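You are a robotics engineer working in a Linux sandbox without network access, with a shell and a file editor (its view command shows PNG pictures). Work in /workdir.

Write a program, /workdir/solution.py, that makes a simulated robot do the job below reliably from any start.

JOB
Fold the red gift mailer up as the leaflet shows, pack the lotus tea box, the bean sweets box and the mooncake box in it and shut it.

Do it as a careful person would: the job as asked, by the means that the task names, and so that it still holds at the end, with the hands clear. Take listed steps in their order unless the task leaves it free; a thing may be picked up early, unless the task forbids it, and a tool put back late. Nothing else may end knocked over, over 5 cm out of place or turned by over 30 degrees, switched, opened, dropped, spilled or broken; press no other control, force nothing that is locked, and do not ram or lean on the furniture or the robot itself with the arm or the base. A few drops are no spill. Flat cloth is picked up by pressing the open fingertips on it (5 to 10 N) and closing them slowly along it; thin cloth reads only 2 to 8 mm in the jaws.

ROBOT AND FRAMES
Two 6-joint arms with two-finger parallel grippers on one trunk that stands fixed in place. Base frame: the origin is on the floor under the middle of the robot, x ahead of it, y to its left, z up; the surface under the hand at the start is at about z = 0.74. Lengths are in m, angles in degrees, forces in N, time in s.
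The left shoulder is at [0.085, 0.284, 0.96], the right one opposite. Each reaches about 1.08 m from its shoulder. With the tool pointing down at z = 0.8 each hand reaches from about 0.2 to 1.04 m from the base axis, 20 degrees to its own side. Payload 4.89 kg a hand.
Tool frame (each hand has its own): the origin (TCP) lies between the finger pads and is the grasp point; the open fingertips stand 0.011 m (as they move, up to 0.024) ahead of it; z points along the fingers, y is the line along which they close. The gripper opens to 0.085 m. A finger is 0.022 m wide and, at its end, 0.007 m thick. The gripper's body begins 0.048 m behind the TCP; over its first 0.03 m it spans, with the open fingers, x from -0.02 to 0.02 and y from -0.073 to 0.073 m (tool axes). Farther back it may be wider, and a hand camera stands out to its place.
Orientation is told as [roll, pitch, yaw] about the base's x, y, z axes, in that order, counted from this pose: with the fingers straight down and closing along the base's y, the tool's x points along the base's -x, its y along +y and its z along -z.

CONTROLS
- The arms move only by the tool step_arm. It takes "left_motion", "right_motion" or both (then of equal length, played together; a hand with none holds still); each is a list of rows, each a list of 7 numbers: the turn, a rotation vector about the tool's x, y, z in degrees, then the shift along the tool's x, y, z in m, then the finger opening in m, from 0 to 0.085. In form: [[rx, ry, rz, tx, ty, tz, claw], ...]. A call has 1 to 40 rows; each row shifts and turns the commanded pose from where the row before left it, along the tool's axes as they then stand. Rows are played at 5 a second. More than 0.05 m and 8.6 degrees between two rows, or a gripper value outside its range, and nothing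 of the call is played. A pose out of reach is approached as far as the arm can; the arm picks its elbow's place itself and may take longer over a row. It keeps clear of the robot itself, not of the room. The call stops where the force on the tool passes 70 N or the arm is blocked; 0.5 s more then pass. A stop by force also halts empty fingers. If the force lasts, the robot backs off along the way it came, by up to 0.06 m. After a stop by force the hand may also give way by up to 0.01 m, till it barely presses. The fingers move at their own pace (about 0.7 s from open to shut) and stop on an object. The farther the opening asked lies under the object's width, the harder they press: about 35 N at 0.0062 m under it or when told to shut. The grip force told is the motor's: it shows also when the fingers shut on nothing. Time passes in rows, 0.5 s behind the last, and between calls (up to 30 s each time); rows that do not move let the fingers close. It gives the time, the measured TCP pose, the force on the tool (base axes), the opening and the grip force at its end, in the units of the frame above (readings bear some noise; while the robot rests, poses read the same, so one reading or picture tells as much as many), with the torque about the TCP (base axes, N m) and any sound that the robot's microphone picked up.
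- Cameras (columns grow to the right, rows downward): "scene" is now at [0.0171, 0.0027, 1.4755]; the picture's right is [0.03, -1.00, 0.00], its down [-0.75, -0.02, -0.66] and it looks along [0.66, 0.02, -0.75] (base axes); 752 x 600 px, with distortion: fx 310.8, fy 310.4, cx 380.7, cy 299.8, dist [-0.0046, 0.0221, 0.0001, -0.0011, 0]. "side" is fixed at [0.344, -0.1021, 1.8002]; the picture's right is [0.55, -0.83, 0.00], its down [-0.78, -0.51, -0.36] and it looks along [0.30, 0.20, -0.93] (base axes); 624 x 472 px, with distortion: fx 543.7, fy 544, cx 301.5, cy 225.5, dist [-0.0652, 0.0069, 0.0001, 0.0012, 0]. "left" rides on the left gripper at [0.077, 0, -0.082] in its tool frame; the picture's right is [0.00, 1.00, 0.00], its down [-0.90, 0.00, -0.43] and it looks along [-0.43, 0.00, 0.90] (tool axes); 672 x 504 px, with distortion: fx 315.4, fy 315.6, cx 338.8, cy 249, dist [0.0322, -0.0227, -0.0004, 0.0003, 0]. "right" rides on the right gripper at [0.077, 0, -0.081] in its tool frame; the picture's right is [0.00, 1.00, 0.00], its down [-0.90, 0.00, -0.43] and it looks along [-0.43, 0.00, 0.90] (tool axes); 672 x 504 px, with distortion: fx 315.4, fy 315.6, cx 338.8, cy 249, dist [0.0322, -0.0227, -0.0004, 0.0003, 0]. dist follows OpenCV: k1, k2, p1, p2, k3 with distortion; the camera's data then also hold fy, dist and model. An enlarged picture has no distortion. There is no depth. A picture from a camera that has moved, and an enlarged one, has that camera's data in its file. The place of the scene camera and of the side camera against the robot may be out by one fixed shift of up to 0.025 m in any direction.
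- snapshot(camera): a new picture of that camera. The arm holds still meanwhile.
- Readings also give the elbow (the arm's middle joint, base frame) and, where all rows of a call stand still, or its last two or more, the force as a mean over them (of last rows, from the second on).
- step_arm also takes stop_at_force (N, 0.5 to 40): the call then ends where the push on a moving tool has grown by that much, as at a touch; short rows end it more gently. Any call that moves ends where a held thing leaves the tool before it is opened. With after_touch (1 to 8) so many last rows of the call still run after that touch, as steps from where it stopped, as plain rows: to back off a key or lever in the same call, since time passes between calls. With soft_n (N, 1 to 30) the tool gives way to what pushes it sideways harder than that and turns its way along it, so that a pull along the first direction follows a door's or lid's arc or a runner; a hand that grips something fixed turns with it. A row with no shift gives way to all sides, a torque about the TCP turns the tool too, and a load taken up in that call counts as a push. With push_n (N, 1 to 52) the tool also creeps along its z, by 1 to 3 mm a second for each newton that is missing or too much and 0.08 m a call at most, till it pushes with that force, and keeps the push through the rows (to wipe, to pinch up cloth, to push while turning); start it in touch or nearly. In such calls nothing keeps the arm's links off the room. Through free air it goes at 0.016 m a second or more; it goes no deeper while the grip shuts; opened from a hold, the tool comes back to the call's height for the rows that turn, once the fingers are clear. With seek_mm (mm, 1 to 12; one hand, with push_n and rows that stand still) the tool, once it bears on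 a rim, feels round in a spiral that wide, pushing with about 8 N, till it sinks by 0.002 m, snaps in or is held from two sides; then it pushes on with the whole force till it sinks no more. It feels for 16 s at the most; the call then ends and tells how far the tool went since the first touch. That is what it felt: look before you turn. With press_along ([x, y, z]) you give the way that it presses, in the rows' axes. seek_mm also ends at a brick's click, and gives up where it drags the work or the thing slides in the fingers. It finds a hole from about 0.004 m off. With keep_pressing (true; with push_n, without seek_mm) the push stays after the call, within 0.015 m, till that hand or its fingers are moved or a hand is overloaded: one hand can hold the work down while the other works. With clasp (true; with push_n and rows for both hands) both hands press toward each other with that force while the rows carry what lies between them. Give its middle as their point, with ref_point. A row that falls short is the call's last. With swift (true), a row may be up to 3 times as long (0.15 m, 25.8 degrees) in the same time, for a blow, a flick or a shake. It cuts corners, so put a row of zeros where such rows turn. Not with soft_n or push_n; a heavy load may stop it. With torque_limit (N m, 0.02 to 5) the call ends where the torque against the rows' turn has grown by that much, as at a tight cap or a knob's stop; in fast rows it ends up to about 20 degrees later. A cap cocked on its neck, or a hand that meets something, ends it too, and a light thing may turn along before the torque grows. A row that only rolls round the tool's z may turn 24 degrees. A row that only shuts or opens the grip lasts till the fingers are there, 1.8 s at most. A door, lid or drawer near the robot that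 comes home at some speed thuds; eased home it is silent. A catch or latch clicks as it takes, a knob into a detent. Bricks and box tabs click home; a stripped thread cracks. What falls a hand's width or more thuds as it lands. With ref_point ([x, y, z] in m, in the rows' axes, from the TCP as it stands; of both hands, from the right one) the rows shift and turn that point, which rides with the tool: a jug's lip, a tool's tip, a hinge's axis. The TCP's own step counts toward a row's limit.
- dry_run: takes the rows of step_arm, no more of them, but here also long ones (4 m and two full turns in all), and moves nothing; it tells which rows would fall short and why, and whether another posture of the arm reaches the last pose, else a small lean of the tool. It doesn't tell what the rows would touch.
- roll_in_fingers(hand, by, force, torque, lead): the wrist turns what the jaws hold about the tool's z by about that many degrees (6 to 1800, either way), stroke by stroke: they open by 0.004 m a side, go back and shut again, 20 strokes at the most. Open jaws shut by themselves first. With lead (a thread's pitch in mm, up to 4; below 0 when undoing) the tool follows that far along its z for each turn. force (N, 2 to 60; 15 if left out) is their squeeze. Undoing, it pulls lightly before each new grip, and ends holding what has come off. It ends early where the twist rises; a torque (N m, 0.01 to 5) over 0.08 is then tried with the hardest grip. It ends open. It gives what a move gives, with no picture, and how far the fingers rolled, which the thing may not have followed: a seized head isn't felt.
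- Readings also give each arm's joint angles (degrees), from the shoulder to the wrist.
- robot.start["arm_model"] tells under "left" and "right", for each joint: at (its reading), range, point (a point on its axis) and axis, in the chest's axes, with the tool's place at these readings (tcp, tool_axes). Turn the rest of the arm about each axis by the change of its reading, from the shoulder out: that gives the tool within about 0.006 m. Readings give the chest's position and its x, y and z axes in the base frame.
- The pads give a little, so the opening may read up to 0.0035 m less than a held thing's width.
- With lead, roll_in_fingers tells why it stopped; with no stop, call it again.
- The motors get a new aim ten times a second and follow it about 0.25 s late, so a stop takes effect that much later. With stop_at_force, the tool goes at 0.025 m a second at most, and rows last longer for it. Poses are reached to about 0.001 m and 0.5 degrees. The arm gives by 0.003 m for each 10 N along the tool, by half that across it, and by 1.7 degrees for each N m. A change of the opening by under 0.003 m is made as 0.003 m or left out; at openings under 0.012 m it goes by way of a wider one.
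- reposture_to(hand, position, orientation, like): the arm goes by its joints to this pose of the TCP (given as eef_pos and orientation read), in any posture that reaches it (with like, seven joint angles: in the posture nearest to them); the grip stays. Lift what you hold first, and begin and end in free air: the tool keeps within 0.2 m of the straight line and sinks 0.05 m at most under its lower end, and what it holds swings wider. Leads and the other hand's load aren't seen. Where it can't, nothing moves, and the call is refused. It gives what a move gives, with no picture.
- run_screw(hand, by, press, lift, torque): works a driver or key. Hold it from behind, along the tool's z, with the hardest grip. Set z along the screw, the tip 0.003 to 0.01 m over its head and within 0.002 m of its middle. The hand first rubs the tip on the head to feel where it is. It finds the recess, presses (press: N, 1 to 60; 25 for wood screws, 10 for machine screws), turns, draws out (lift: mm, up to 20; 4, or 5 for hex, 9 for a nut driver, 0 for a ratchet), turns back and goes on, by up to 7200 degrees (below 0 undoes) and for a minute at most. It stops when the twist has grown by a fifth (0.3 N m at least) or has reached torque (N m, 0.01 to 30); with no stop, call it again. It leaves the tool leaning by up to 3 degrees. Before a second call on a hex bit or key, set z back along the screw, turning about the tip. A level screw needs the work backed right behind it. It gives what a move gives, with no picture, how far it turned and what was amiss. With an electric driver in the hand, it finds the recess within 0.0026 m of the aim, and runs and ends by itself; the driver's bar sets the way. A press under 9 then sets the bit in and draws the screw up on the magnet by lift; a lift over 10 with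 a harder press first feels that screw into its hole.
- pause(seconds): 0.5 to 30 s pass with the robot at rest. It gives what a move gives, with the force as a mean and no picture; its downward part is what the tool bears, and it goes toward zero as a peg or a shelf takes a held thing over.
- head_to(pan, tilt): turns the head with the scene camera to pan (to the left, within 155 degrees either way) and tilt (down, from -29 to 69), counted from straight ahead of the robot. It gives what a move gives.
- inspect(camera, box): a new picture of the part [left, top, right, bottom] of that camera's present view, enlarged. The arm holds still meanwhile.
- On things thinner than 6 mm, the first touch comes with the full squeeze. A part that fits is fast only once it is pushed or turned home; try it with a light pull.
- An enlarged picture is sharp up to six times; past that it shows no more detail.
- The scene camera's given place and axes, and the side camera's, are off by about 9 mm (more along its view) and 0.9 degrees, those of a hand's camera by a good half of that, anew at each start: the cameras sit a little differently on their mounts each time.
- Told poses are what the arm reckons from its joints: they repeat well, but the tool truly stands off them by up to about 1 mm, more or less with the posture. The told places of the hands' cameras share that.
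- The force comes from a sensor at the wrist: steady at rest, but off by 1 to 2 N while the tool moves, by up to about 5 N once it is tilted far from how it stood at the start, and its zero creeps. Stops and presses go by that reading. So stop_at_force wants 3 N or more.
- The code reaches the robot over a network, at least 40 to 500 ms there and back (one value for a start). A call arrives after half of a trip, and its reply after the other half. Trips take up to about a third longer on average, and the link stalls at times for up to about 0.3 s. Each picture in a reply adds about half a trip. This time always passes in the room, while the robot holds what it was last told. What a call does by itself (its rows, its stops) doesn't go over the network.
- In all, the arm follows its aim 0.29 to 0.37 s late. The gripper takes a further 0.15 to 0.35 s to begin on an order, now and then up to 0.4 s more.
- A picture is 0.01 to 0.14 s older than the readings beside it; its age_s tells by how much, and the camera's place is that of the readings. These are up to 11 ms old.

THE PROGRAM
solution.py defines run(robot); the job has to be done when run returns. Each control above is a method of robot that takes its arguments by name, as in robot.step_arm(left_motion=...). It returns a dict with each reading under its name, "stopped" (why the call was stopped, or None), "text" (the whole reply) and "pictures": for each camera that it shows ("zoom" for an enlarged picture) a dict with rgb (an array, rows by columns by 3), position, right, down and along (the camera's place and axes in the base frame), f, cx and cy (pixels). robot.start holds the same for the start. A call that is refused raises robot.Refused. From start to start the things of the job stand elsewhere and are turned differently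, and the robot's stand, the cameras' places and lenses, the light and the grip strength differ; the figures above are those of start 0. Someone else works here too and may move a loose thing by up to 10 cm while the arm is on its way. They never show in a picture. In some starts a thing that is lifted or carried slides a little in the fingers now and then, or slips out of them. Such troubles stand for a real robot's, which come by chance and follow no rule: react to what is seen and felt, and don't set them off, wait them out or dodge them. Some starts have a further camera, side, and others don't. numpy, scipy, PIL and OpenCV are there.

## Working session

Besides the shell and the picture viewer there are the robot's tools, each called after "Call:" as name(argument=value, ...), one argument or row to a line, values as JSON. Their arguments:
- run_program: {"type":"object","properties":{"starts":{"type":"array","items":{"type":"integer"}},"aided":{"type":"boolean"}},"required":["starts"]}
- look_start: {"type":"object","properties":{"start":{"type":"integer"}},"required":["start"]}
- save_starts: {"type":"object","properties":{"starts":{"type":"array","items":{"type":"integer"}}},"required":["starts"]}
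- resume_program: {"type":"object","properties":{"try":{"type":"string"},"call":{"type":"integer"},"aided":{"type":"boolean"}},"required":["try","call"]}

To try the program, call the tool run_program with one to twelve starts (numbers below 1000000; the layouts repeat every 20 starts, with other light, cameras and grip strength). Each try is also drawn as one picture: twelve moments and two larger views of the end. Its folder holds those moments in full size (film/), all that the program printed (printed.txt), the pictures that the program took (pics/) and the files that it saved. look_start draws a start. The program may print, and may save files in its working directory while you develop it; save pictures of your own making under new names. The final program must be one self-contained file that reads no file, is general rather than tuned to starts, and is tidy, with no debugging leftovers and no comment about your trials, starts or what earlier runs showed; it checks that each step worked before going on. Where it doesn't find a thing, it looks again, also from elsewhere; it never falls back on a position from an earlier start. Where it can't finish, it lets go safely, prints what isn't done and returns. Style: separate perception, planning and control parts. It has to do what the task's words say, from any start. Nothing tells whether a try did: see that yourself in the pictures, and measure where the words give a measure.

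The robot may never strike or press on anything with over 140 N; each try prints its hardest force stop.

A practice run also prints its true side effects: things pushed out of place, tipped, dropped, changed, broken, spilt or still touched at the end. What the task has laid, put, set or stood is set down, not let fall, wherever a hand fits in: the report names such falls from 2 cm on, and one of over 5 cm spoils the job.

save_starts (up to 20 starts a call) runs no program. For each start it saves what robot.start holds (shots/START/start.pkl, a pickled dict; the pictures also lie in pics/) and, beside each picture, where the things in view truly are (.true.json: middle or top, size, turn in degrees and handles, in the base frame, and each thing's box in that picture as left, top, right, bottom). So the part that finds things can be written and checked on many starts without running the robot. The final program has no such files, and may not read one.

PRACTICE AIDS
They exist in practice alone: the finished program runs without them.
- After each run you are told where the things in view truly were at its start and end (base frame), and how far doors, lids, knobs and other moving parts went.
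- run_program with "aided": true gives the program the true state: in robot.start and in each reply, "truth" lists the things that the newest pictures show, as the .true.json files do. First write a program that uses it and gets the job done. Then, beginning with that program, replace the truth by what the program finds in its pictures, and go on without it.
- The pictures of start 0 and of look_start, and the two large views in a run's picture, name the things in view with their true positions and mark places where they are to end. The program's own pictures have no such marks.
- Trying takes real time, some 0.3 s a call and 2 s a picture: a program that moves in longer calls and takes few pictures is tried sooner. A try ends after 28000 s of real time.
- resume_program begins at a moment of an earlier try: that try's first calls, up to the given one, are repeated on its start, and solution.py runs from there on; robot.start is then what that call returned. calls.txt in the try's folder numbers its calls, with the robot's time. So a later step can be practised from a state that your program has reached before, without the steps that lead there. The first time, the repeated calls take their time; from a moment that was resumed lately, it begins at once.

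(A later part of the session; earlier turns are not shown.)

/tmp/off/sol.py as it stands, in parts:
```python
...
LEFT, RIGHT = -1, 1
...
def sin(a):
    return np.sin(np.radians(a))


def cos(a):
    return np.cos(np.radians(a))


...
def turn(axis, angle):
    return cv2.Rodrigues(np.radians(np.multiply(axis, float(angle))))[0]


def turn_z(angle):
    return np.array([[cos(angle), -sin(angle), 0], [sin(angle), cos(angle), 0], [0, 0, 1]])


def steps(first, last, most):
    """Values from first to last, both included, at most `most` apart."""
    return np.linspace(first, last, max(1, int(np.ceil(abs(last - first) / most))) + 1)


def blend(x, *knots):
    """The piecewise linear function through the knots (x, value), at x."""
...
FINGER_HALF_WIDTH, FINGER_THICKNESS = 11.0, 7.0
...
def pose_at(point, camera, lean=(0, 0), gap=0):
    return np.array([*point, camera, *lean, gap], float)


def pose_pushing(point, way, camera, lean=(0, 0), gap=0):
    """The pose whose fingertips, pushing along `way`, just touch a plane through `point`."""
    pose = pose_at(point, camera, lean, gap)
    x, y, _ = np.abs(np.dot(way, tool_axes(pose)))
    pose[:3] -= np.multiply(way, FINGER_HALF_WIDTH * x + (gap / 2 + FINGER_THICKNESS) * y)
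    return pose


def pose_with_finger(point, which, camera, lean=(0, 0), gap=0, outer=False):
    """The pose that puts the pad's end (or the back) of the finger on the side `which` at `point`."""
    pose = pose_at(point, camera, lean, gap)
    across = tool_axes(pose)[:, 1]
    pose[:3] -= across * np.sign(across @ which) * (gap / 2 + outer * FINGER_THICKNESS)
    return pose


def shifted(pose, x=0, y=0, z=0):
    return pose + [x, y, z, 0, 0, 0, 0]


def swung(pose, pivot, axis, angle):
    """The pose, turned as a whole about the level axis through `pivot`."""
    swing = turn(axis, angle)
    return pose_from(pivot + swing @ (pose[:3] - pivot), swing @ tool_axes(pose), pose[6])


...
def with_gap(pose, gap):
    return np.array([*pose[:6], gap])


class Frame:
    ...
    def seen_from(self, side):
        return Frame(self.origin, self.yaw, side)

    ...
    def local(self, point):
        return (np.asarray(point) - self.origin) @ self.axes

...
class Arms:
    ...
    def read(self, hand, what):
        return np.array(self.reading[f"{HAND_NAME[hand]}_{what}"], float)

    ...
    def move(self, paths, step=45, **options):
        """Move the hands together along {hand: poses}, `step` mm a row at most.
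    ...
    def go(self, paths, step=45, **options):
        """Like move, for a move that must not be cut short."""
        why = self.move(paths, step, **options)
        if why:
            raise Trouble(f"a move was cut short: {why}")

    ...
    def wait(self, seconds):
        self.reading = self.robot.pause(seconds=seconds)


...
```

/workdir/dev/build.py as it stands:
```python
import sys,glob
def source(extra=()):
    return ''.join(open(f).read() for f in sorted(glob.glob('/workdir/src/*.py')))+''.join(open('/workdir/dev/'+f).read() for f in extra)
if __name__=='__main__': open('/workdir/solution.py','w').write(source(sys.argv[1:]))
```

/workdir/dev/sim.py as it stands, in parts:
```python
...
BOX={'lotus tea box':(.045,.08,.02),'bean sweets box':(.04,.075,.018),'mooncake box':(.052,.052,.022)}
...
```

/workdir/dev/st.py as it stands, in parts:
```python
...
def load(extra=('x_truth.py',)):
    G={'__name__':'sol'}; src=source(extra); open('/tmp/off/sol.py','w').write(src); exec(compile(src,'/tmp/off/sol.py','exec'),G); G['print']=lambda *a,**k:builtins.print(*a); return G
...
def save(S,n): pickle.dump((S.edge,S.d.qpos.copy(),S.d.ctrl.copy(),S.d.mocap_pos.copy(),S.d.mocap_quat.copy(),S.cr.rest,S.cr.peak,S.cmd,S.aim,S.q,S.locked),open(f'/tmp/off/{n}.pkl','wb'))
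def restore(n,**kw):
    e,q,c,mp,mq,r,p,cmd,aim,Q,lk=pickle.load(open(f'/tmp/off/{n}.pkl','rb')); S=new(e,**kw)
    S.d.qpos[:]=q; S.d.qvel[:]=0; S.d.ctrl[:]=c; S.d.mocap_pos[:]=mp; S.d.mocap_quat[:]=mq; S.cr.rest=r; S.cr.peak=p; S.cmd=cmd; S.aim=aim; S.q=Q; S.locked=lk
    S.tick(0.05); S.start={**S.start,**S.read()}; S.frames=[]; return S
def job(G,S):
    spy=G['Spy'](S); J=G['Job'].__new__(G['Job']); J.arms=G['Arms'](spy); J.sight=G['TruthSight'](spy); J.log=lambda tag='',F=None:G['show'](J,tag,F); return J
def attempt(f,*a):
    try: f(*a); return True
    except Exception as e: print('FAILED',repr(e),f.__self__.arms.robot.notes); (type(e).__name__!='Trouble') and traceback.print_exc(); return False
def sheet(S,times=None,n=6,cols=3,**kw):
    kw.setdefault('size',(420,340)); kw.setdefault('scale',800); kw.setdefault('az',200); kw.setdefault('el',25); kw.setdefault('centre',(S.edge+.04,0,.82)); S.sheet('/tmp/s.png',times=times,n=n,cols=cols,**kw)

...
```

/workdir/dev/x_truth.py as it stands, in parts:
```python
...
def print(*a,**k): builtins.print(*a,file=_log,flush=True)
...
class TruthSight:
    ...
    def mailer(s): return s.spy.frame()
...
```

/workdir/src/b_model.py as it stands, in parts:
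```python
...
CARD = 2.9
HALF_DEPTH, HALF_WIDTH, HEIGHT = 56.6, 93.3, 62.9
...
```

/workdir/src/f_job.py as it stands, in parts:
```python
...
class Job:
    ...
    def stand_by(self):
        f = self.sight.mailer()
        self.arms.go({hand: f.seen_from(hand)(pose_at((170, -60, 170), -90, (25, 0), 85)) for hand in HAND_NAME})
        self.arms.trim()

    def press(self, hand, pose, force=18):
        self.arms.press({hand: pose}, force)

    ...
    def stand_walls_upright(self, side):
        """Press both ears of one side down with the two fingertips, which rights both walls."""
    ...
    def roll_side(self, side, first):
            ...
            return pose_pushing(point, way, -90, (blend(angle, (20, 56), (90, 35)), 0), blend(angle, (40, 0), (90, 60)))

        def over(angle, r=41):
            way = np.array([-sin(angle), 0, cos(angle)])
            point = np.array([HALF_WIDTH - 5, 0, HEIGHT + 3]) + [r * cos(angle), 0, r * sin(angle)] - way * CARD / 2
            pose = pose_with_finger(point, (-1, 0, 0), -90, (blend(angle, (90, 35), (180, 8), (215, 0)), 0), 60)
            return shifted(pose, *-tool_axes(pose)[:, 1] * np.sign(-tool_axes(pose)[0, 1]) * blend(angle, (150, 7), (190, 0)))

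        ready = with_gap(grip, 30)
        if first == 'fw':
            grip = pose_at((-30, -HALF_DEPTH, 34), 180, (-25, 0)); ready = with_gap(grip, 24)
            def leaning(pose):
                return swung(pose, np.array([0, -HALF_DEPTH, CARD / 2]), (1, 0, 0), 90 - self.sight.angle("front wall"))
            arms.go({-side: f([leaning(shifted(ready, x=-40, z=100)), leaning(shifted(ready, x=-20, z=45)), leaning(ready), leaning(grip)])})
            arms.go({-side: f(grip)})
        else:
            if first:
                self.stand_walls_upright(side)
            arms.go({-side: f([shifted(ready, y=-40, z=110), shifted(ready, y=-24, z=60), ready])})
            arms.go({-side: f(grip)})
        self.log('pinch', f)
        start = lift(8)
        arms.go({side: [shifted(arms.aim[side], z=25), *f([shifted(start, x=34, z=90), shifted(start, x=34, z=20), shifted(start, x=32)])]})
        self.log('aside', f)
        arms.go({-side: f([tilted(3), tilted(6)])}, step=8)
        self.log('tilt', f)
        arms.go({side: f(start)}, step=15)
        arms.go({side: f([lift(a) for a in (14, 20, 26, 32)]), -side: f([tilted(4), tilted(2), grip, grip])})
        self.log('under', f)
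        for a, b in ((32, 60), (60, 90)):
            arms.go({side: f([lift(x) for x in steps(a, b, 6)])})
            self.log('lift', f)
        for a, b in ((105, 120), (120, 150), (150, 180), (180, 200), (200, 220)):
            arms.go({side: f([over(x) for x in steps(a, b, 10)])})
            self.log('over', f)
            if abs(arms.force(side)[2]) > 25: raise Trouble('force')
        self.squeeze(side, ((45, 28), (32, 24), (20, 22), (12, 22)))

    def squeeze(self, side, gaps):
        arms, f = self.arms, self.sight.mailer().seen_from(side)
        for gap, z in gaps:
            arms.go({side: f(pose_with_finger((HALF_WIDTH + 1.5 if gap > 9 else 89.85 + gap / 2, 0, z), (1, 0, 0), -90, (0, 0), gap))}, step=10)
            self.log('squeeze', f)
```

```bash
cd /workdir; python3 - <<'E'
s=open('src/b_model.py').read()
s+='''

BOX_SIZE = {"lotus tea box": (45, 80, 20), "bean sweets box": (40, 75, 18), "mooncake box": (52, 52, 22)}
'''
open('src/b_model.py','w').write(s)
s=open('src/f_job.py').read()
a=s.index("        ready = with_gap(grip, 30)\n        if first == 'fw'"); b=s.index("        self.log('pinch', f)")
s=s[:a]+'''        ready = with_gap(grip, 30)
        if first:
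            self.stand_walls_upright(side)
        arms.go({-side: f([shifted(ready, y=-40, z=110), shifted(ready, y=-24, z=60), ready])})
        arms.go({-side: f(grip)})
'''+s[b:]
a=s.index("        self.squeeze(side, ((45, 28)")
s=s[:a]+'''        for gap, z in ((45, 28), (32, 25), (20, 25), (12, 24), (8, 22), (8, 19), (4, 17)):
            arms.go({side: f(pose_at((min(HALF_WIDTH + 1.5 - gap / 2, 89.85), 0, z), -90, gap=gap))}, step=10)
            self.log('squeeze', f)
        free = pose_at((86, 0, 22), -90, gap=30)
        arms.go({side: f([free, free, shifted(free, z=60), shifted(free, x=30, y=-30, z=110)]),
                 -side: f([ready, ready, shifted(ready, y=-24, z=60), shifted(ready, x=-30, y=-40, z=110)])})
        self.stand_by()

    def pack(self, hand, name, x, push_to=None):
        arms, f, box = self.arms, self.sight.mailer(), self.sight.box(name)
        width, length, height = BOX_SIZE[name]
        camera = box.yaw + 90 + (90 if width == length else 180) * round(
            (f.yaw - 90 + 35 * hand - box.yaw - 90) / (90 if width == length else 180))
        grasp = pose_at(box.origin + turn_z(camera) @ (6, 0, 7), camera, gap=width - 2.5)
        arms.go({hand: [with_gap(shifted(grasp, z=110), 80), with_gap(shifted(grasp, z=30), 80), with_gap(grasp, 80)]})
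        arms.go({hand: [with_gap(grasp, width + 8), grasp, grasp, grasp]})
        self.log(f'grasp {arms.pose(hand)[6]:.1f} {arms.read(hand, "grip_force")}')
        place = pose_at((x, -2, 7 + CARD), -90, gap=width - 2.5)
        arms.go({hand: [shifted(grasp, z=25), shifted(grasp, z=90), f(shifted(place, z=90)), f(shifted(place, z=12))]})
        why = arms.move({hand: f(shifted(place, z=-1))}, step=4, stop_at_force=4)
        self.log(f'down {why}', f)
        loose = with_gap(arms.aim[hand], width + 7)
        arms.go({hand: [loose, loose, loose]})
        arms.go({hand: [shifted(loose, z=20), shifted(loose, z=60)]})
        if push_to:
            way = np.sign(push_to)
            start = pose_at((x - way * (width / 2 + 14), 4, CARD + 5), -90)
            end = pose_at((push_to - way * (width / 2 + FINGER_THICKNESS), 4, CARD + 5), -90)
            arms.go({hand: f([shifted(start, z=50), start])})
            arms.go({hand: f(end)}, step=8)
            self.log('pushed', f)
            arms.go({hand: f([shifted(end, x=-4 * way), shifted(end, x=-4 * way, z=60)])})
        arms.go({hand: f(pose_at((60 * hand, -30, 140), -90, gap=arms.aim[hand][6]))})
        self.stand_by()

    def gather_boxes(self):
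        arms, f = self.arms, self.sight.mailer()

        def on_tops(gap):
            return pose_at((-2.5, 4, CARD + 19), -90, (-1.3, 0), gap)

        arms.go({RIGHT: f([shifted(on_tops(85), x=40, y=-30, z=120), shifted(on_tops(85), z=60), shifted(on_tops(85), z=4)])})
        self.press(RIGHT, f(on_tops(85)), 7)
        depth = f(on_tops(85))[2] - arms.aim[RIGHT][2]
        for a, b in ((85, 70), (70, 55)):
            arms.go({RIGHT: f([shifted(on_tops(gap), z=-depth) for gap in np.repeat(steps(a, b, 3.1), 2)])})
            self.log('gather', f)
        arms.go({RIGHT: f([shifted(on_tops(55), z=60), shifted(on_tops(55), x=40, y=-30, z=120)])})
        self.stand_by()

    def take_front_wall(self, hand):
        arms, f = self.arms, self.sight.mailer().seen_from(-hand)
        grip = pose_at((-30, -HALF_DEPTH, 36), 180, (-30, 0))
        ready = with_gap(grip, 22)
        arms.go({hand: f([shifted(ready, x=-60, z=105), shifted(ready, x=-25, z=45), ready])})
        arms.go({hand: f([grip, grip, grip, grip, shifted(grip, z=-3)])})
        return f([ready, ready, shifted(ready, x=-25, z=45), shifted(ready, x=-70, z=105)])

    def fold_wing(self, side):
        arms, f = self.arms, self.sight.mailer().seen_from(side)

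        def push(angle, r=34):
            way = np.array([-sin(angle), -cos(angle), 0])
            point = np.array([82 + r * cos(angle), HALF_DEPTH + 1 - r * sin(angle), 100]) - way * CARD / 2
            return pose_pushing(point, way, -90, blend(angle, (-5, (52, 0)), (60, (48, -20))))

        start = push(-25)
        arms.go({side: f([pose_at((200, -20, 140), -90, (45, 0)), shifted(start, x=75, z=30), shifted(start, x=40, z=10), start])})
        for a, b in ((-25, 30), (30, 90), (90, 150)):
            arms.go({side: f([push(x) for x in steps(a, b, 12)])})
            self.log('wing', f)
        arms.wait(4)
        arms.go({side: f([push(x) for x in steps(150, 65, 17)] + [shifted(push(65), x=40, y=-20, z=20), pose_at((170, -60, 150), -90, (40, 0))])})
        self.log('wing!', f)

    def crease_tuck(self, side):
        arms, f = self.arms, self.sight.mailer().seen_from(side)
        crease = np.array([0, HALF_DEPTH + 2, CARD / 2 + 172.8])
        grip = pose_at(crease + (22, 0, 30), 0, (25, 0))

        def bent(angle, gap=0, back=0):
            return with_gap(swung(shifted(grip, x=back * sin(25), z=back * cos(25)), crease, (1, 0, 0), angle), gap)

        arms.go({side: f([pose_at((150, -20, 270), -45, (25, 0), 40), bent(0, 40, 60), bent(0, 40)])})
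        arms.go({side: f(bent(0))})
        for a, b in ((0, 45), (45, 95)):
            arms.go({side: f([bent(x) for x in steps(a, b, 6)])})
            self.log('tuck', f)
        arms.wait(2)
        arms.go({side: f([bent(x) for x in steps(95, 55, 7)] + [bent(55, 30)] * 3 + [bent(55, 30, 50)])})
        self.log('tuck!', f)

    def shut_lid(self, side):
        arms, f = self.arms, self.sight.mailer().seen_from(side)
        hinge = np.array([0, HALF_DEPTH + 1, CARD / 2 + 63.1])
        hold = pose_at((-99, -20, 64.5), 180, (-15, 0), 44)
        arms.go({-side: f([shifted(hold, x=-30, z=70), shifted(hold, z=4)])})
        self.press(-side, f(hold), 16)

        def clamp(lid, tuck, r=28):
            """One fingertip on the tuck flap, the other behind the lid's end."""
            on_tuck = np.array([-20, -r * sin(tuck) + 1.5 * cos(tuck), 109.7 + r * cos(tuck) + 1.5 * sin(tuck)])
            pose = pose_with_finger(hinge + on_tuck, (0, -1, 0), 0, (0, 0), 46)
            pose = swung(swung(pose, hinge + on_tuck, (0, 1, 0), 20), hinge + on_tuck, (-1, 0, 0), blend(tuck, (50, 20), (110, 48)))
            return swung(pose, hinge, (1, 0, 0), lid)

        arms.go({side: f([shifted(clamp(0, 40), x=20, z=50), clamp(0, 40)])})
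        arms.go({side: f([clamp(0, x) for x in steps(40, 110, 8)])})
        self.log('clamp', f)
        for a, b in ((0, 30), (30, 55), (55, 68)):
            arms.go({side: f([clamp(x, 110) for x in steps(a, b, 5)])}, step=15)
            self.log('lid', f)

        def on_lid(lid):
            point = hinge + turn((1, 0, 0), lid) @ (-20, CARD / 2, 78)
            return pose_with_finger(point, (0, 1, 0), 0, (20, blend(lid, (70, -20), (90, 4))), 54)

        for a, b in ((71, 76), (76, 84), (84, 90), (90, 93)):
            arms.go({side: f([on_lid(x) for x in steps(a, b, 3)])}, step=8)
            self.log('lid', f)
        arms.wait(3)
        arms.go({side: f([on_lid(x) for x in steps(93, 78, 5)] + [shifted(on_lid(78), x=20, z=60)])}, step=10)
        self.log('shut!', f)
        arms.go({-side: f(shifted(hold, x=-30, z=70))})
        self.stand_by()
'''
open('src/f_job.py','w').write(s)
E
cat > /tmp/t4.py <<'E'
import sys; sys.path.insert(0,'/workdir/dev')
from st import *
G=load(); S=restore('ears'); J=job(G,S); L=J.log; J.log=lambda tag='',F=None: L(tag,F) if tag.endswith('!') else 0
attempt(J.roll_side,1,True); L('!'); attempt(J.roll_side,-1,False); L('!'); save(S,'rolled'); print(S.events); J.log=L
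attempt(J.pack,1,'lotus tea box',15,61); attempt(J.pack,-1,'bean sweets box',-15,-63.5); attempt(J.pack,-1,'mooncake box',-2.5); attempt(J.gather_boxes); save(S,'packed')
F=J.sight.mailer(); print([(F.local(J.sight.box(n).origin).round(1),round(G['wrap'](J.sight.box(n).yaw-F.yaw,90))) for n in BOX])
E
cat > /tmp/t5.py <<'E'
import sys; sys.path.insert(0,'/workdir/dev')
from st import *
G=load(); S=restore('packed'); J=job(G,S); 
away=J.take_front_wall(1); attempt(J.fold_wing,-1); J.arms.go({1:away}); J.stand_by()
away=J.take_front_wall(-1); attempt(J.fold_wing,1); t0=S.d.time; attempt(J.crease_tuck,1); J.arms.go({-1:away}); save(S,'creased')
attempt(J.shut_lid,1); J.log('!'); sheet(S,times=np.linspace(t0+3,S.d.time-5,12),cols=4,centre=(.58,0,.86),size=(330,280),scale=620,az=240)
E
python3 /tmp/t4.py; python3 /tmp/t5.py
```

```text
#30 ! t46 L -170,-59,169.5 F0,0,-0 w85 | R 170,-60,169.1 F-0,-0,-0 w85 @203,1,-94 fw85 bw85 lid4 rfe90 rbe90 row90 rwt90 riw90 lfe83 lbe81 NEAR rdrv/rlw:6 rcpl/lid:5 rcpl/rlw:5 TOUCH rcpl/rlw:0.5 NEAR rdrv/lid:1 rdrv/rlw:1 rcpl/lid:1 rcpl/rlw:0 TOUCH rcpl/rlw:0.6 NEAR rdrv/lid:1 rdrv/rlw:1 rcpl/lid:1 rcpl/rlw:0 TOUCH rcpl/rlw:1.0 NEAR rdrv/lid:1 rdrv/rlw:1 rcpl/rlw:0 TOUCH rcpl/rlw:0.9 NEAR rdrv/lid:1 rdrv/rlw:1 rcpl/lid:1 rcpl/rlw:0 TOUCH rcpl/rlw:0.3 NEAR rdrv/lid:1 rdrv/rlw:1 rcpl/lid:1 rcpl/rlw:0 TOUCH rcpl/rlw:0.3 NEAR rdrv/lid:1 rcpl/lid:2 rcpl/rlw:0 rdrv/rlw:5 sound: click
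#52 ! t78 L -170,-60,170.4 F0,0,0 w85 | R 170,-60,170.7 F0,-0,0 w85 @202,0,-94 fw85 bw85 lid4 rfe90 rbe90 row90 rwt90 riw90 lfe90 lbe90 low90 lwt90 liw90 sound: click
[(39.0, 'right locked'), (71.1, 'left locked')]
#54 grasp 44.9 13.298592798674385 t84 L -170,-60,170.4 F0,0,-0 w85 @202,0,-94 
#56 down None t90 L -170,-60,170.4 F-0,-0,0 w85 | R 14,-2,9.4 F-0,0,-0 w45 @205,1,-92 
#60 pushed t96 L -170,-60,170.4 F-0,-0,0 w85 | R 31,4,8.7 F-1,0,0 @205,-4,-92  TOUCH rfol/ltb:6.5
#65 grasp 39.9 13.137321916491693 t106 R 170,-60,169.8 F0,-0,-0 w85 @205,-4,-92 
#67 down None t112 L -15,-2,9.5 F0,-0,-0 w40 | R 170,-60,169.8 F-0,0,0 w85 @205,-4,-92 
#71 pushed t118 L -36,4,8.7 F0,0,1 | R 170,-60,169.8 F0,0,0 w85 @205,-2,-93 
#76 grasp 51.9 13.580395104203653 t126 R 170,-59,170.2 F-0,0,0 w85 @205,-2,-93 
#78 down stopped in row 1 (left hand): the force on the tool changed by as much as was asked t131 L -3,-2,24.7 F0,-0,-0 w52 | R 170,-59,170.2 F0,0,-0 w85 @203,-19,-97  NEAR lcpl/llw:4 stopped in row 1 (left hand): the force on the tool changed by as much as was asked
#87 gather t145 L -170,-60,169.7 F0,0,0 w85 | R -2,4,21.7 F0,0,8 w70 @203,-19,-97 
#88 gather t148 L -170,-60,169.7 F0,-0,0 w85 | R -1,4,22.0 F2,0,8 w56 @203,-19,-97 
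[(array([47.4,  1. ,  0. ]), 2), (array([-56.4,   1.1,   0. ]), 1), (array([-2.5,  5.9,  0. ]), 0)]
#4 wing t10 L 118,54,100.8 F0,2,1 | R -30,-57,34.1 F-1,-1,5 w3 @203,-19,-97 fw90 bw91 lid10 rfe90 rbe90 row90 rwt90 riw90 lfe90 lbe90 low90 lwt90 liw90 llw8 TOUCH llink/llw:5.8 TOUCH llink/llw:4.0 NEAR lcpl/llw:4
#5 wing t12 L 91,25,100.1 F4,2,-0 | R -31,-57,33.8 F-3,-3,4 w3 @203,-20,-97 tilt1 llw86 NEAR lcpl/llw:5
#6 wing t14 L 59,32,100.1 F4,-0,1 | R -31,-56,33.4 F-4,-0,3 w4 @204,-24,-100 bw85 lid3 llw127
#8 wing! t21 L 170,-59,150.5 F-0,-0,0 | R -30,-57,33.0 F0,-0,2 w3 @203,-21,-97 fw90 bw85 lid4 rfe90 rbe90 row90 rwt90 riw90 lfe90 lbe90 low90 lwt90 liw90 llw74
#14 wing t37 L -29,-57,35.1 F-2,-1,7 w3 | R 119,53,100.1 F0,2,1 @203,-20,-97 bw91 lid11 rlw10 NEAR ldrv/llw:3 lcpl/llw:2 TOUCH rlink/rlw:0.3 NEAR rcpl/rlw:4 lbody/llw:3
#15 wing t39 L -30,-57,34.7 F-2,-3,5 w3 | R 90,24,99.8 F3,2,-1 @204,-20,-97 tilt1 lid9 rlw87 TOUCH lbody/llw:1.6 NEAR lbody/llw:0 ldrv/llw:5 rcpl/rlw:6
#16 wing t41 L -31,-56,34.2 F-5,0,4 w4 | R 60,31,100.4 F4,-0,1 @206,-16,-94 bw85 lid4 rlw127 TOUCH lbody/llw:1.1 NEAR lbody/llw:0 ldrv/llw:5
#18 wing! t48 L -29,-57,33.5 F-0,-0,1 w3 | R 170,-60,150.2 F-0,0,0 @204,-19,-97 fw90 bw85 lid4 rfe90 rbe90 row90 rwt90 riw90 rlw74 lfe90 lbe90 low90 lwt90 liw90 llw74
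#21 tuck t55 L -27,-56,33.3 F1,1,0 w3 | R 22,37,195.0 F-0,-1,0 w3 @205,-19,-97 lid8 tf42
#22 tuck t58 L -27,-56,33.3 F0,1,0 w3 | R 22,28,171.6 F0,-1,0 w3 @205,-18,-97 tf92 GAP -8 right arm3 table
#24 tuck! t64 L -27,-57,33.1 F0,0,-0 w3 | R 43,-3,217.4 F-0,0,-0 w30 @204,-19,-97 fw90 bw85 lid4 tf49 rfe90 rbe90 row90 rwt90 riw90 rlw74 lfe90 lbe90 low90 lwt90 liw90 llw74 GAP -8 right arm3 table
#29 clamp t75 L -99,-19,63.5 F-2,1,17 w44 | R -21,46,151.1 F0,-2,8 w47 @203,-20,-97 fw85 lid12 tf106 llw80 NEAR ldrv/llw:3 lcpl/llw:2 TOUCH llink/llw:0.3 TOUCH llink/llw:0.6 TOUCH llink/llw:0.6 TOUCH llink/llw:0.6
#30 lid t77 L -99,-21,63.4 F-3,-3,15 w44 | R -18,7,134.8 F2,5,10 w47 @199,-21,-98 bw89 lid25 tf114 rlw64 llw76 TOUCH llink/llw:0.4
#31 lid t79 L -101,-22,63.1 F-4,-10,15 w45 | R -17,-13,110.3 F13,13,26 w49 @177,-19,-106 bw91 tf134 rwt93 riw88 rlw60 lwt93 liw88
#32 lid t80 L -101,-22,63.4 F-8,-10,14 w46 | R -17,-19,97.8 F10,18,41 w50 @164,-17,-110 tf136 llw72 TOUCH rcam/lid:19.5 llink/llw:7.9 NEAR rcam/lid:0 rpalm/lid:3 rcam/tf:3 rcam/rlw:3
#33 lid t82 L -102,-24,64.5 F-13,-18,23 w46 | R -18,-35,97.2 F13,22,60 w62 @154,-12,-114 tf124 llw70 TOUCH rcam/lid:41.2 llink/llw:35.8 rpalm/tf:27.5 NEAR rpalm/lid:1 rpalm/tf:0 rcam/lid:0 rcam/tf:3 rcam/rlw:3
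#34 lid t84 L -101,-22,65.0 F-11,-8,20 w45 | R -18,-41,99.0 F-2,18,77 w74 @155,-11,-114 tf112 llw62 TOUCH rpalm/tf:49.8 llink/llw:28.2 NEAR rpalm/lid:0 rpalm/tf:0 rcam/lid:0 rcam/tf:3 rcam/rlw:3
#35 lid t85 L -101,-19,65.3 F-9,3,21 w46 | R -18,-41,98.7 F-5,14,92 w74 @154,-10,-113 tf118 rlw62 llw54 TOUCH rpalm/tf:48.3 llink/llw:19.3 rpalm/lid:4.8 NEAR rpalm/lid:0 rpalm/tf:0 rcam/lid:1 rcam/tf:4 rcam/rlw:5
#36 lid t86 L -101,-18,65.2 F-9,3,20 w46 | R -18,-41,96.2 F-5,16,101 w72 @153,-9,-113 tf122 llw50 TOUCH rpalm/lid:25.1 rpalm/tf:41.0 llink/llw:22.3 NEAR rpalm/lid:0 rpalm/tf:0 rcam/lid:3
#38 shut! t92 L -99,-20,59.5 F-0,-1,2 w44 | R -0,-44,136.6 F0,1,-4 w55 @117,-44,-115 tilt13 fw85 bw85 lid9 tf129 rfe90 rbe90 row90 rwt90 riw90 rlw74 lfe90 lbe90 low90 lwt90 liw90 llw45 TOUCH rpalm/lid:47.3 rpalm/tf:34.3 llink/llw:22.0 rlink/tf:32.0 TOUCH rpalm/lid:39.8 rpalm/tf:12.9 rlink/tf:56.7 llink/llw:33.0 rlink/lid:22.7 lpalm/llw:8.3 NEAR rpalm/lid:0 rpalm/tf:0 rcam/lid:2 rcam/rlw:5 rcam/tf:6 lpalm/llw:0
#40 ! t97 L -153,-210,170.1 F0,-0,0 w85 | R 69,47,170.0 F0,0,-0 w85 @48,-110,-163 fw85 bw85 lid11 tf78 rfe90 rbe90 row90 rwt90 riw90 rlw74 lfe90 lbe90 low90 lwt90 liw90 llw74 TOUCH rlink/lid:3.0 rpalm/tf:0.5 lpalm/llw:1.8 llink/llw:1.7 NEAR rpalm/lid:1 rpalm/tf:0 rcam/lid:4 TOUCH rlink/lid:6.3 NEAR rpalm/lid:6
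```

```bash
cd /workdir; ls; wc -l src/*.py dev/*.py; cat src/a_head.py src/b_model.py
```

```text
dev
pics
runs
shots
solution.py
src
start0
   137 src/a_head.py
    71 src/b_model.py
   311 src/c_vision.py
   120 src/d_control.py
   319 src/f_job.py
     4 dev/build.py
    18 dev/cam.py
    16 dev/e1.py
    23 dev/e2.py
    17 dev/e3.py
    48 dev/e4.py
    31 dev/e5.py
    51 dev/e6.py
    47 dev/e7.py
    17 dev/geo0.py
    91 dev/lib0.py
     9 dev/off.py
     1 dev/sids.py
   313 dev/sim.py
    26 dev/st.py
    16 dev/vt.py
    13 dev/x1.py
     9 dev/x2.py
     8 dev/x3.py
    85 dev/x_truth.py
  1801 total
"""Fold the red gift mailer, pack three boxes in it and shut it.

Lengths are in mm and angles in degrees.  The mailer's own frame has its origin
on the table under the middle of its floor, y toward the lid and z up.
"""
import cv2
import numpy as np
from scipy.spatial.transform import Rotation

LEFT, RIGHT = -1, 1
HAND_NAME = {LEFT: "left", RIGHT: "right"}


class Trouble(Exception):
    """A step did not work out."""


def sin(a):
    return np.sin(np.radians(a))


def cos(a):
    return np.cos(np.radians(a))


def wrap(a, period=360):
    return (a + period / 2) % period - period / 2


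def turn(axis, angle):
    return cv2.Rodrigues(np.radians(np.multiply(axis, float(angle))))[0]


def turn_z(angle):
    return np.array([[cos(angle), -sin(angle), 0], [sin(angle), cos(angle), 0], [0, 0, 1]])


def steps(first, last, most):
    """Values from first to last, both included, at most `most` apart."""
    return np.linspace(first, last, max(1, int(np.ceil(abs(last - first) / most))) + 1)


def blend(x, *knots):
    """The piecewise linear function through the knots (x, value), at x."""
    xs = [k[0] for k in knots]
    values = np.array([k[1] for k in knots], float)
    if values.ndim == 1:
        return np.interp(x, xs, values)
    return np.array([np.interp(x, xs, column) for column in values.T])


# ---------------------------------------------------------------- hand poses
#
# A pose is [x, y, z, camera, lean x, lean y, gap]: the point midway between the
# fingertips, the azimuth of the hand's camera side, the angles by which the hand's
# body leans toward x and toward y, and the opening.

TOOL_DOWN = np.diag([-1.0, 1.0, -1.0])
FINGER_HALF_WIDTH, FINGER_THICKNESS = 11.0, 7.0


def tool_axes(pose):
    return turn((-pose[5], pose[4], 0), 1) @ turn_z(pose[3] + 180) @ TOOL_DOWN


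def tip_ahead(gap):
    """How far the fingertips stand ahead of the TCP."""
    return np.sqrt(57.5 ** 2 - (gap / 2 - 5.7) ** 2) - 33


def tcp_of(pose):
    return pose[:3] - tool_axes(pose)[:, 2] * tip_ahead(pose[6])


def pose_at(point, camera, lean=(0, 0), gap=0):
    return np.array([*point, camera, *lean, gap], float)


def pose_pushing(point, way, camera, lean=(0, 0), gap=0):
    """The pose whose fingertips, pushing along `way`, just touch a plane through `point`."""
    pose = pose_at(point, camera, lean, gap)
    x, y, _ = np.abs(np.dot(way, tool_axes(pose)))
    pose[:3] -= np.multiply(way, FINGER_HALF_WIDTH * x + (gap / 2 + FINGER_THICKNESS) * y)
    return pose


def pose_with_finger(point, which, camera, lean=(0, 0), gap=0, outer=False):
    """The pose that puts the pad's end (or the back) of the finger on the side `which` at `point`."""
    pose = pose_at(point, camera, lean, gap)
    across = tool_axes(pose)[:, 1]
    pose[:3] -= across * np.sign(across @ which) * (gap / 2 + outer * FINGER_THICKNESS)
    return pose


def shifted(pose, x=0, y=0, z=0):
    return pose + [x, y, z, 0, 0, 0, 0]


def swung(pose, pivot, axis, angle):
    """The pose, turned as a whole about the level axis through `pivot`."""
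    swing = turn(axis, angle)
    return pose_from(pivot + swing @ (pose[:3] - pivot), swing @ tool_axes(pose), pose[6])


def pose_from(point, axes, gap):
    body = -axes[:, 2]
    lean = body[:2] / max(np.hypot(*body[:2]), 1e-9) * np.degrees(np.arccos(min(body[2], 1)))
    camera = turn((-lean[1], lean[0], 0), -1) @ axes[:, 0]
    return pose_at(point, np.degrees(np.arctan2(camera[1], camera[0])), lean, gap)


def with_gap(pose, gap):
    return np.array([*pose[:6], gap])


class Frame:
    """A frame standing on the table; mirrored, it lets one plan serve both sides."""

    def __init__(self, origin, yaw, side=RIGHT):
        self.origin, self.yaw, self.side = np.array(origin, float), yaw, side
        self.axes = turn_z(yaw) * [side, 1, 1]

    def seen_from(self, side):
        return Frame(self.origin, self.yaw, side)

    def point(self, local):
        return self.origin + np.asarray(local) @ self.axes.T

    def local(self, point):
        return (np.asarray(point) - self.origin) @ self.axes

    def __call__(self, pose):
        """A pose, or a list of them, in the base frame."""
        if isinstance(pose, list):
            return [self(p) for p in pose]
        camera = self.yaw + (pose[3] if self.side == RIGHT else 180 - pose[3])
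        return pose_at(self.point(pose[:3]), camera, self.axes[:2, :2] @ pose[4:6], pose[6])


# --------------------------------------------------------- the mailer's model

CARD = 2.9
HALF_DEPTH, HALF_WIDTH, HEIGHT = 56.6, 93.3, 62.9
SIDE_NAME = HAND_NAME


class Panel:
    """A convex piece of the flat blank, hinged to its parent about `axis` through `pivot`."""

    def __init__(self, parent, pivot, axis, outline):
        self.parent, self.pivot, self.axis = parent, np.array([*pivot, 0.0]), np.array([*axis, 0.0])
        self.outline = np.array([(x, y, 0) for x, y in outline], float)
        runs = np.roll(self.outline, -1, 0) - self.outline
        normals = np.cross(runs, (0, 0, 1)) / np.linalg.norm(runs, axis=1)[:, None]
        self.normals = normals * np.sign(normals[0] @ (self.outline[0] - self.outline.mean(0)))
        self.reaches = (self.normals * self.outline).sum(1)
        marks = [(corner + run * u, normal) for corner, run, normal in zip(self.outline, runs, self.normals)
                 for n in [int(np.linalg.norm(run) / 4)] for u in (np.arange(n) + 1) / (n + 1)]
        marks = [(p, normal) for p, normal in marks if abs(p[0]) > 14 or p[1] > -110]    # not at the thumb notch
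        self.rim, self.rim_normals = map(np.array, zip(*marks))


def blank_panels():
    def both(half):
        return half + [(-x, y) for x, y in reversed(half)]

    panels = {
        "floor": Panel(None, (0, 0), (1, 0), both([(93.3, -56.6), (93.3, 56.6)])),
        "front wall": Panel("floor", (0, -56.6), (-1, 0), both([(91.4, -56.6), (91.4, -119.5)])),
        "back wall": Panel("floor", (0, 56.6), (1, 0), both([(91.4, 56.6), (91.4, 119.7)])),
        "lid": Panel("back wall", (0, 119.7), (1, 0), both([(83.3, 119.7), (83.3, 229.4)])),
        "tuck flap": Panel("lid", (0, 229.4), (1, 0), both(
            [(78, 229.4), (78, 264), (76.3, 272.7), (71.6, 279.9), (64.4, 284.6), (56, 286.3)])),
    }
    ear = [(90, 59.9), (139, 59.9), (143, 63), (143, 101.5), (117, 116), (90, 118)]
    wing = [(82, 123), (92, 124.5), (103, 130), (114, 139), (125, 152), (136.5, 169), (136.5, 204), (82, 223)]
    for side, name in SIDE_NAME.items():
        for part, parent, outline in (
                ("front ear", "front wall", [(x, -y) for x, y in ear]),
                ("back ear", "back wall", ear),
                ("lid wing", "lid", wing),
                ("outer wall", "floor", [(93.3, -58), (156.2, -58), (156.2, 58), (93.3, 58)]),
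                ("wall top", f"{name} outer wall", [(156.2, -54.3), (163.1, -54), (163.1, 54), (156.2, 54.3)]),
                ("inner wall", f"{name} wall top", [(163.1, -54), (224.6, -51), (224.6, 51), (163.1, 54)])):
            outline = [(side * x, y) for x, y in outline]
            panels[f"{name} {part}"] = Panel(parent, outline[0], (0, -side), outline)
    return panels


PANELS = blank_panels()
SLOTS = np.array([(sx * 87.2, sy * y, 0) for sx in (-1, 1) for sy in (-1, 1) for y in steps(22, 38, 4)])


def placed_panels(state):
    """Axes and offset of each panel, which take the flat blank's points to the base frame.

    The state holds x, y, z (of the table) and yaw, and the angle of each panel's crease.
    """
    placed = {"floor": (turn_z(state["yaw"]), np.array([state["x"], state["y"], state["z"] + CARD / 2]))}
    for name, panel in PANELS.items():
        if panel.parent:
            axes, offset = placed[panel.parent]
            fold = turn(panel.axis, state[name])
            placed[name] = axes @ fold, offset + axes @ (panel.pivot - fold @ panel.pivot)
    return placed


BOX_SIZE = {"lotus tea box": (45, 80, 20), "bean sweets box": (40, 75, 18), "mooncake box": (52, 52, 22)}
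```

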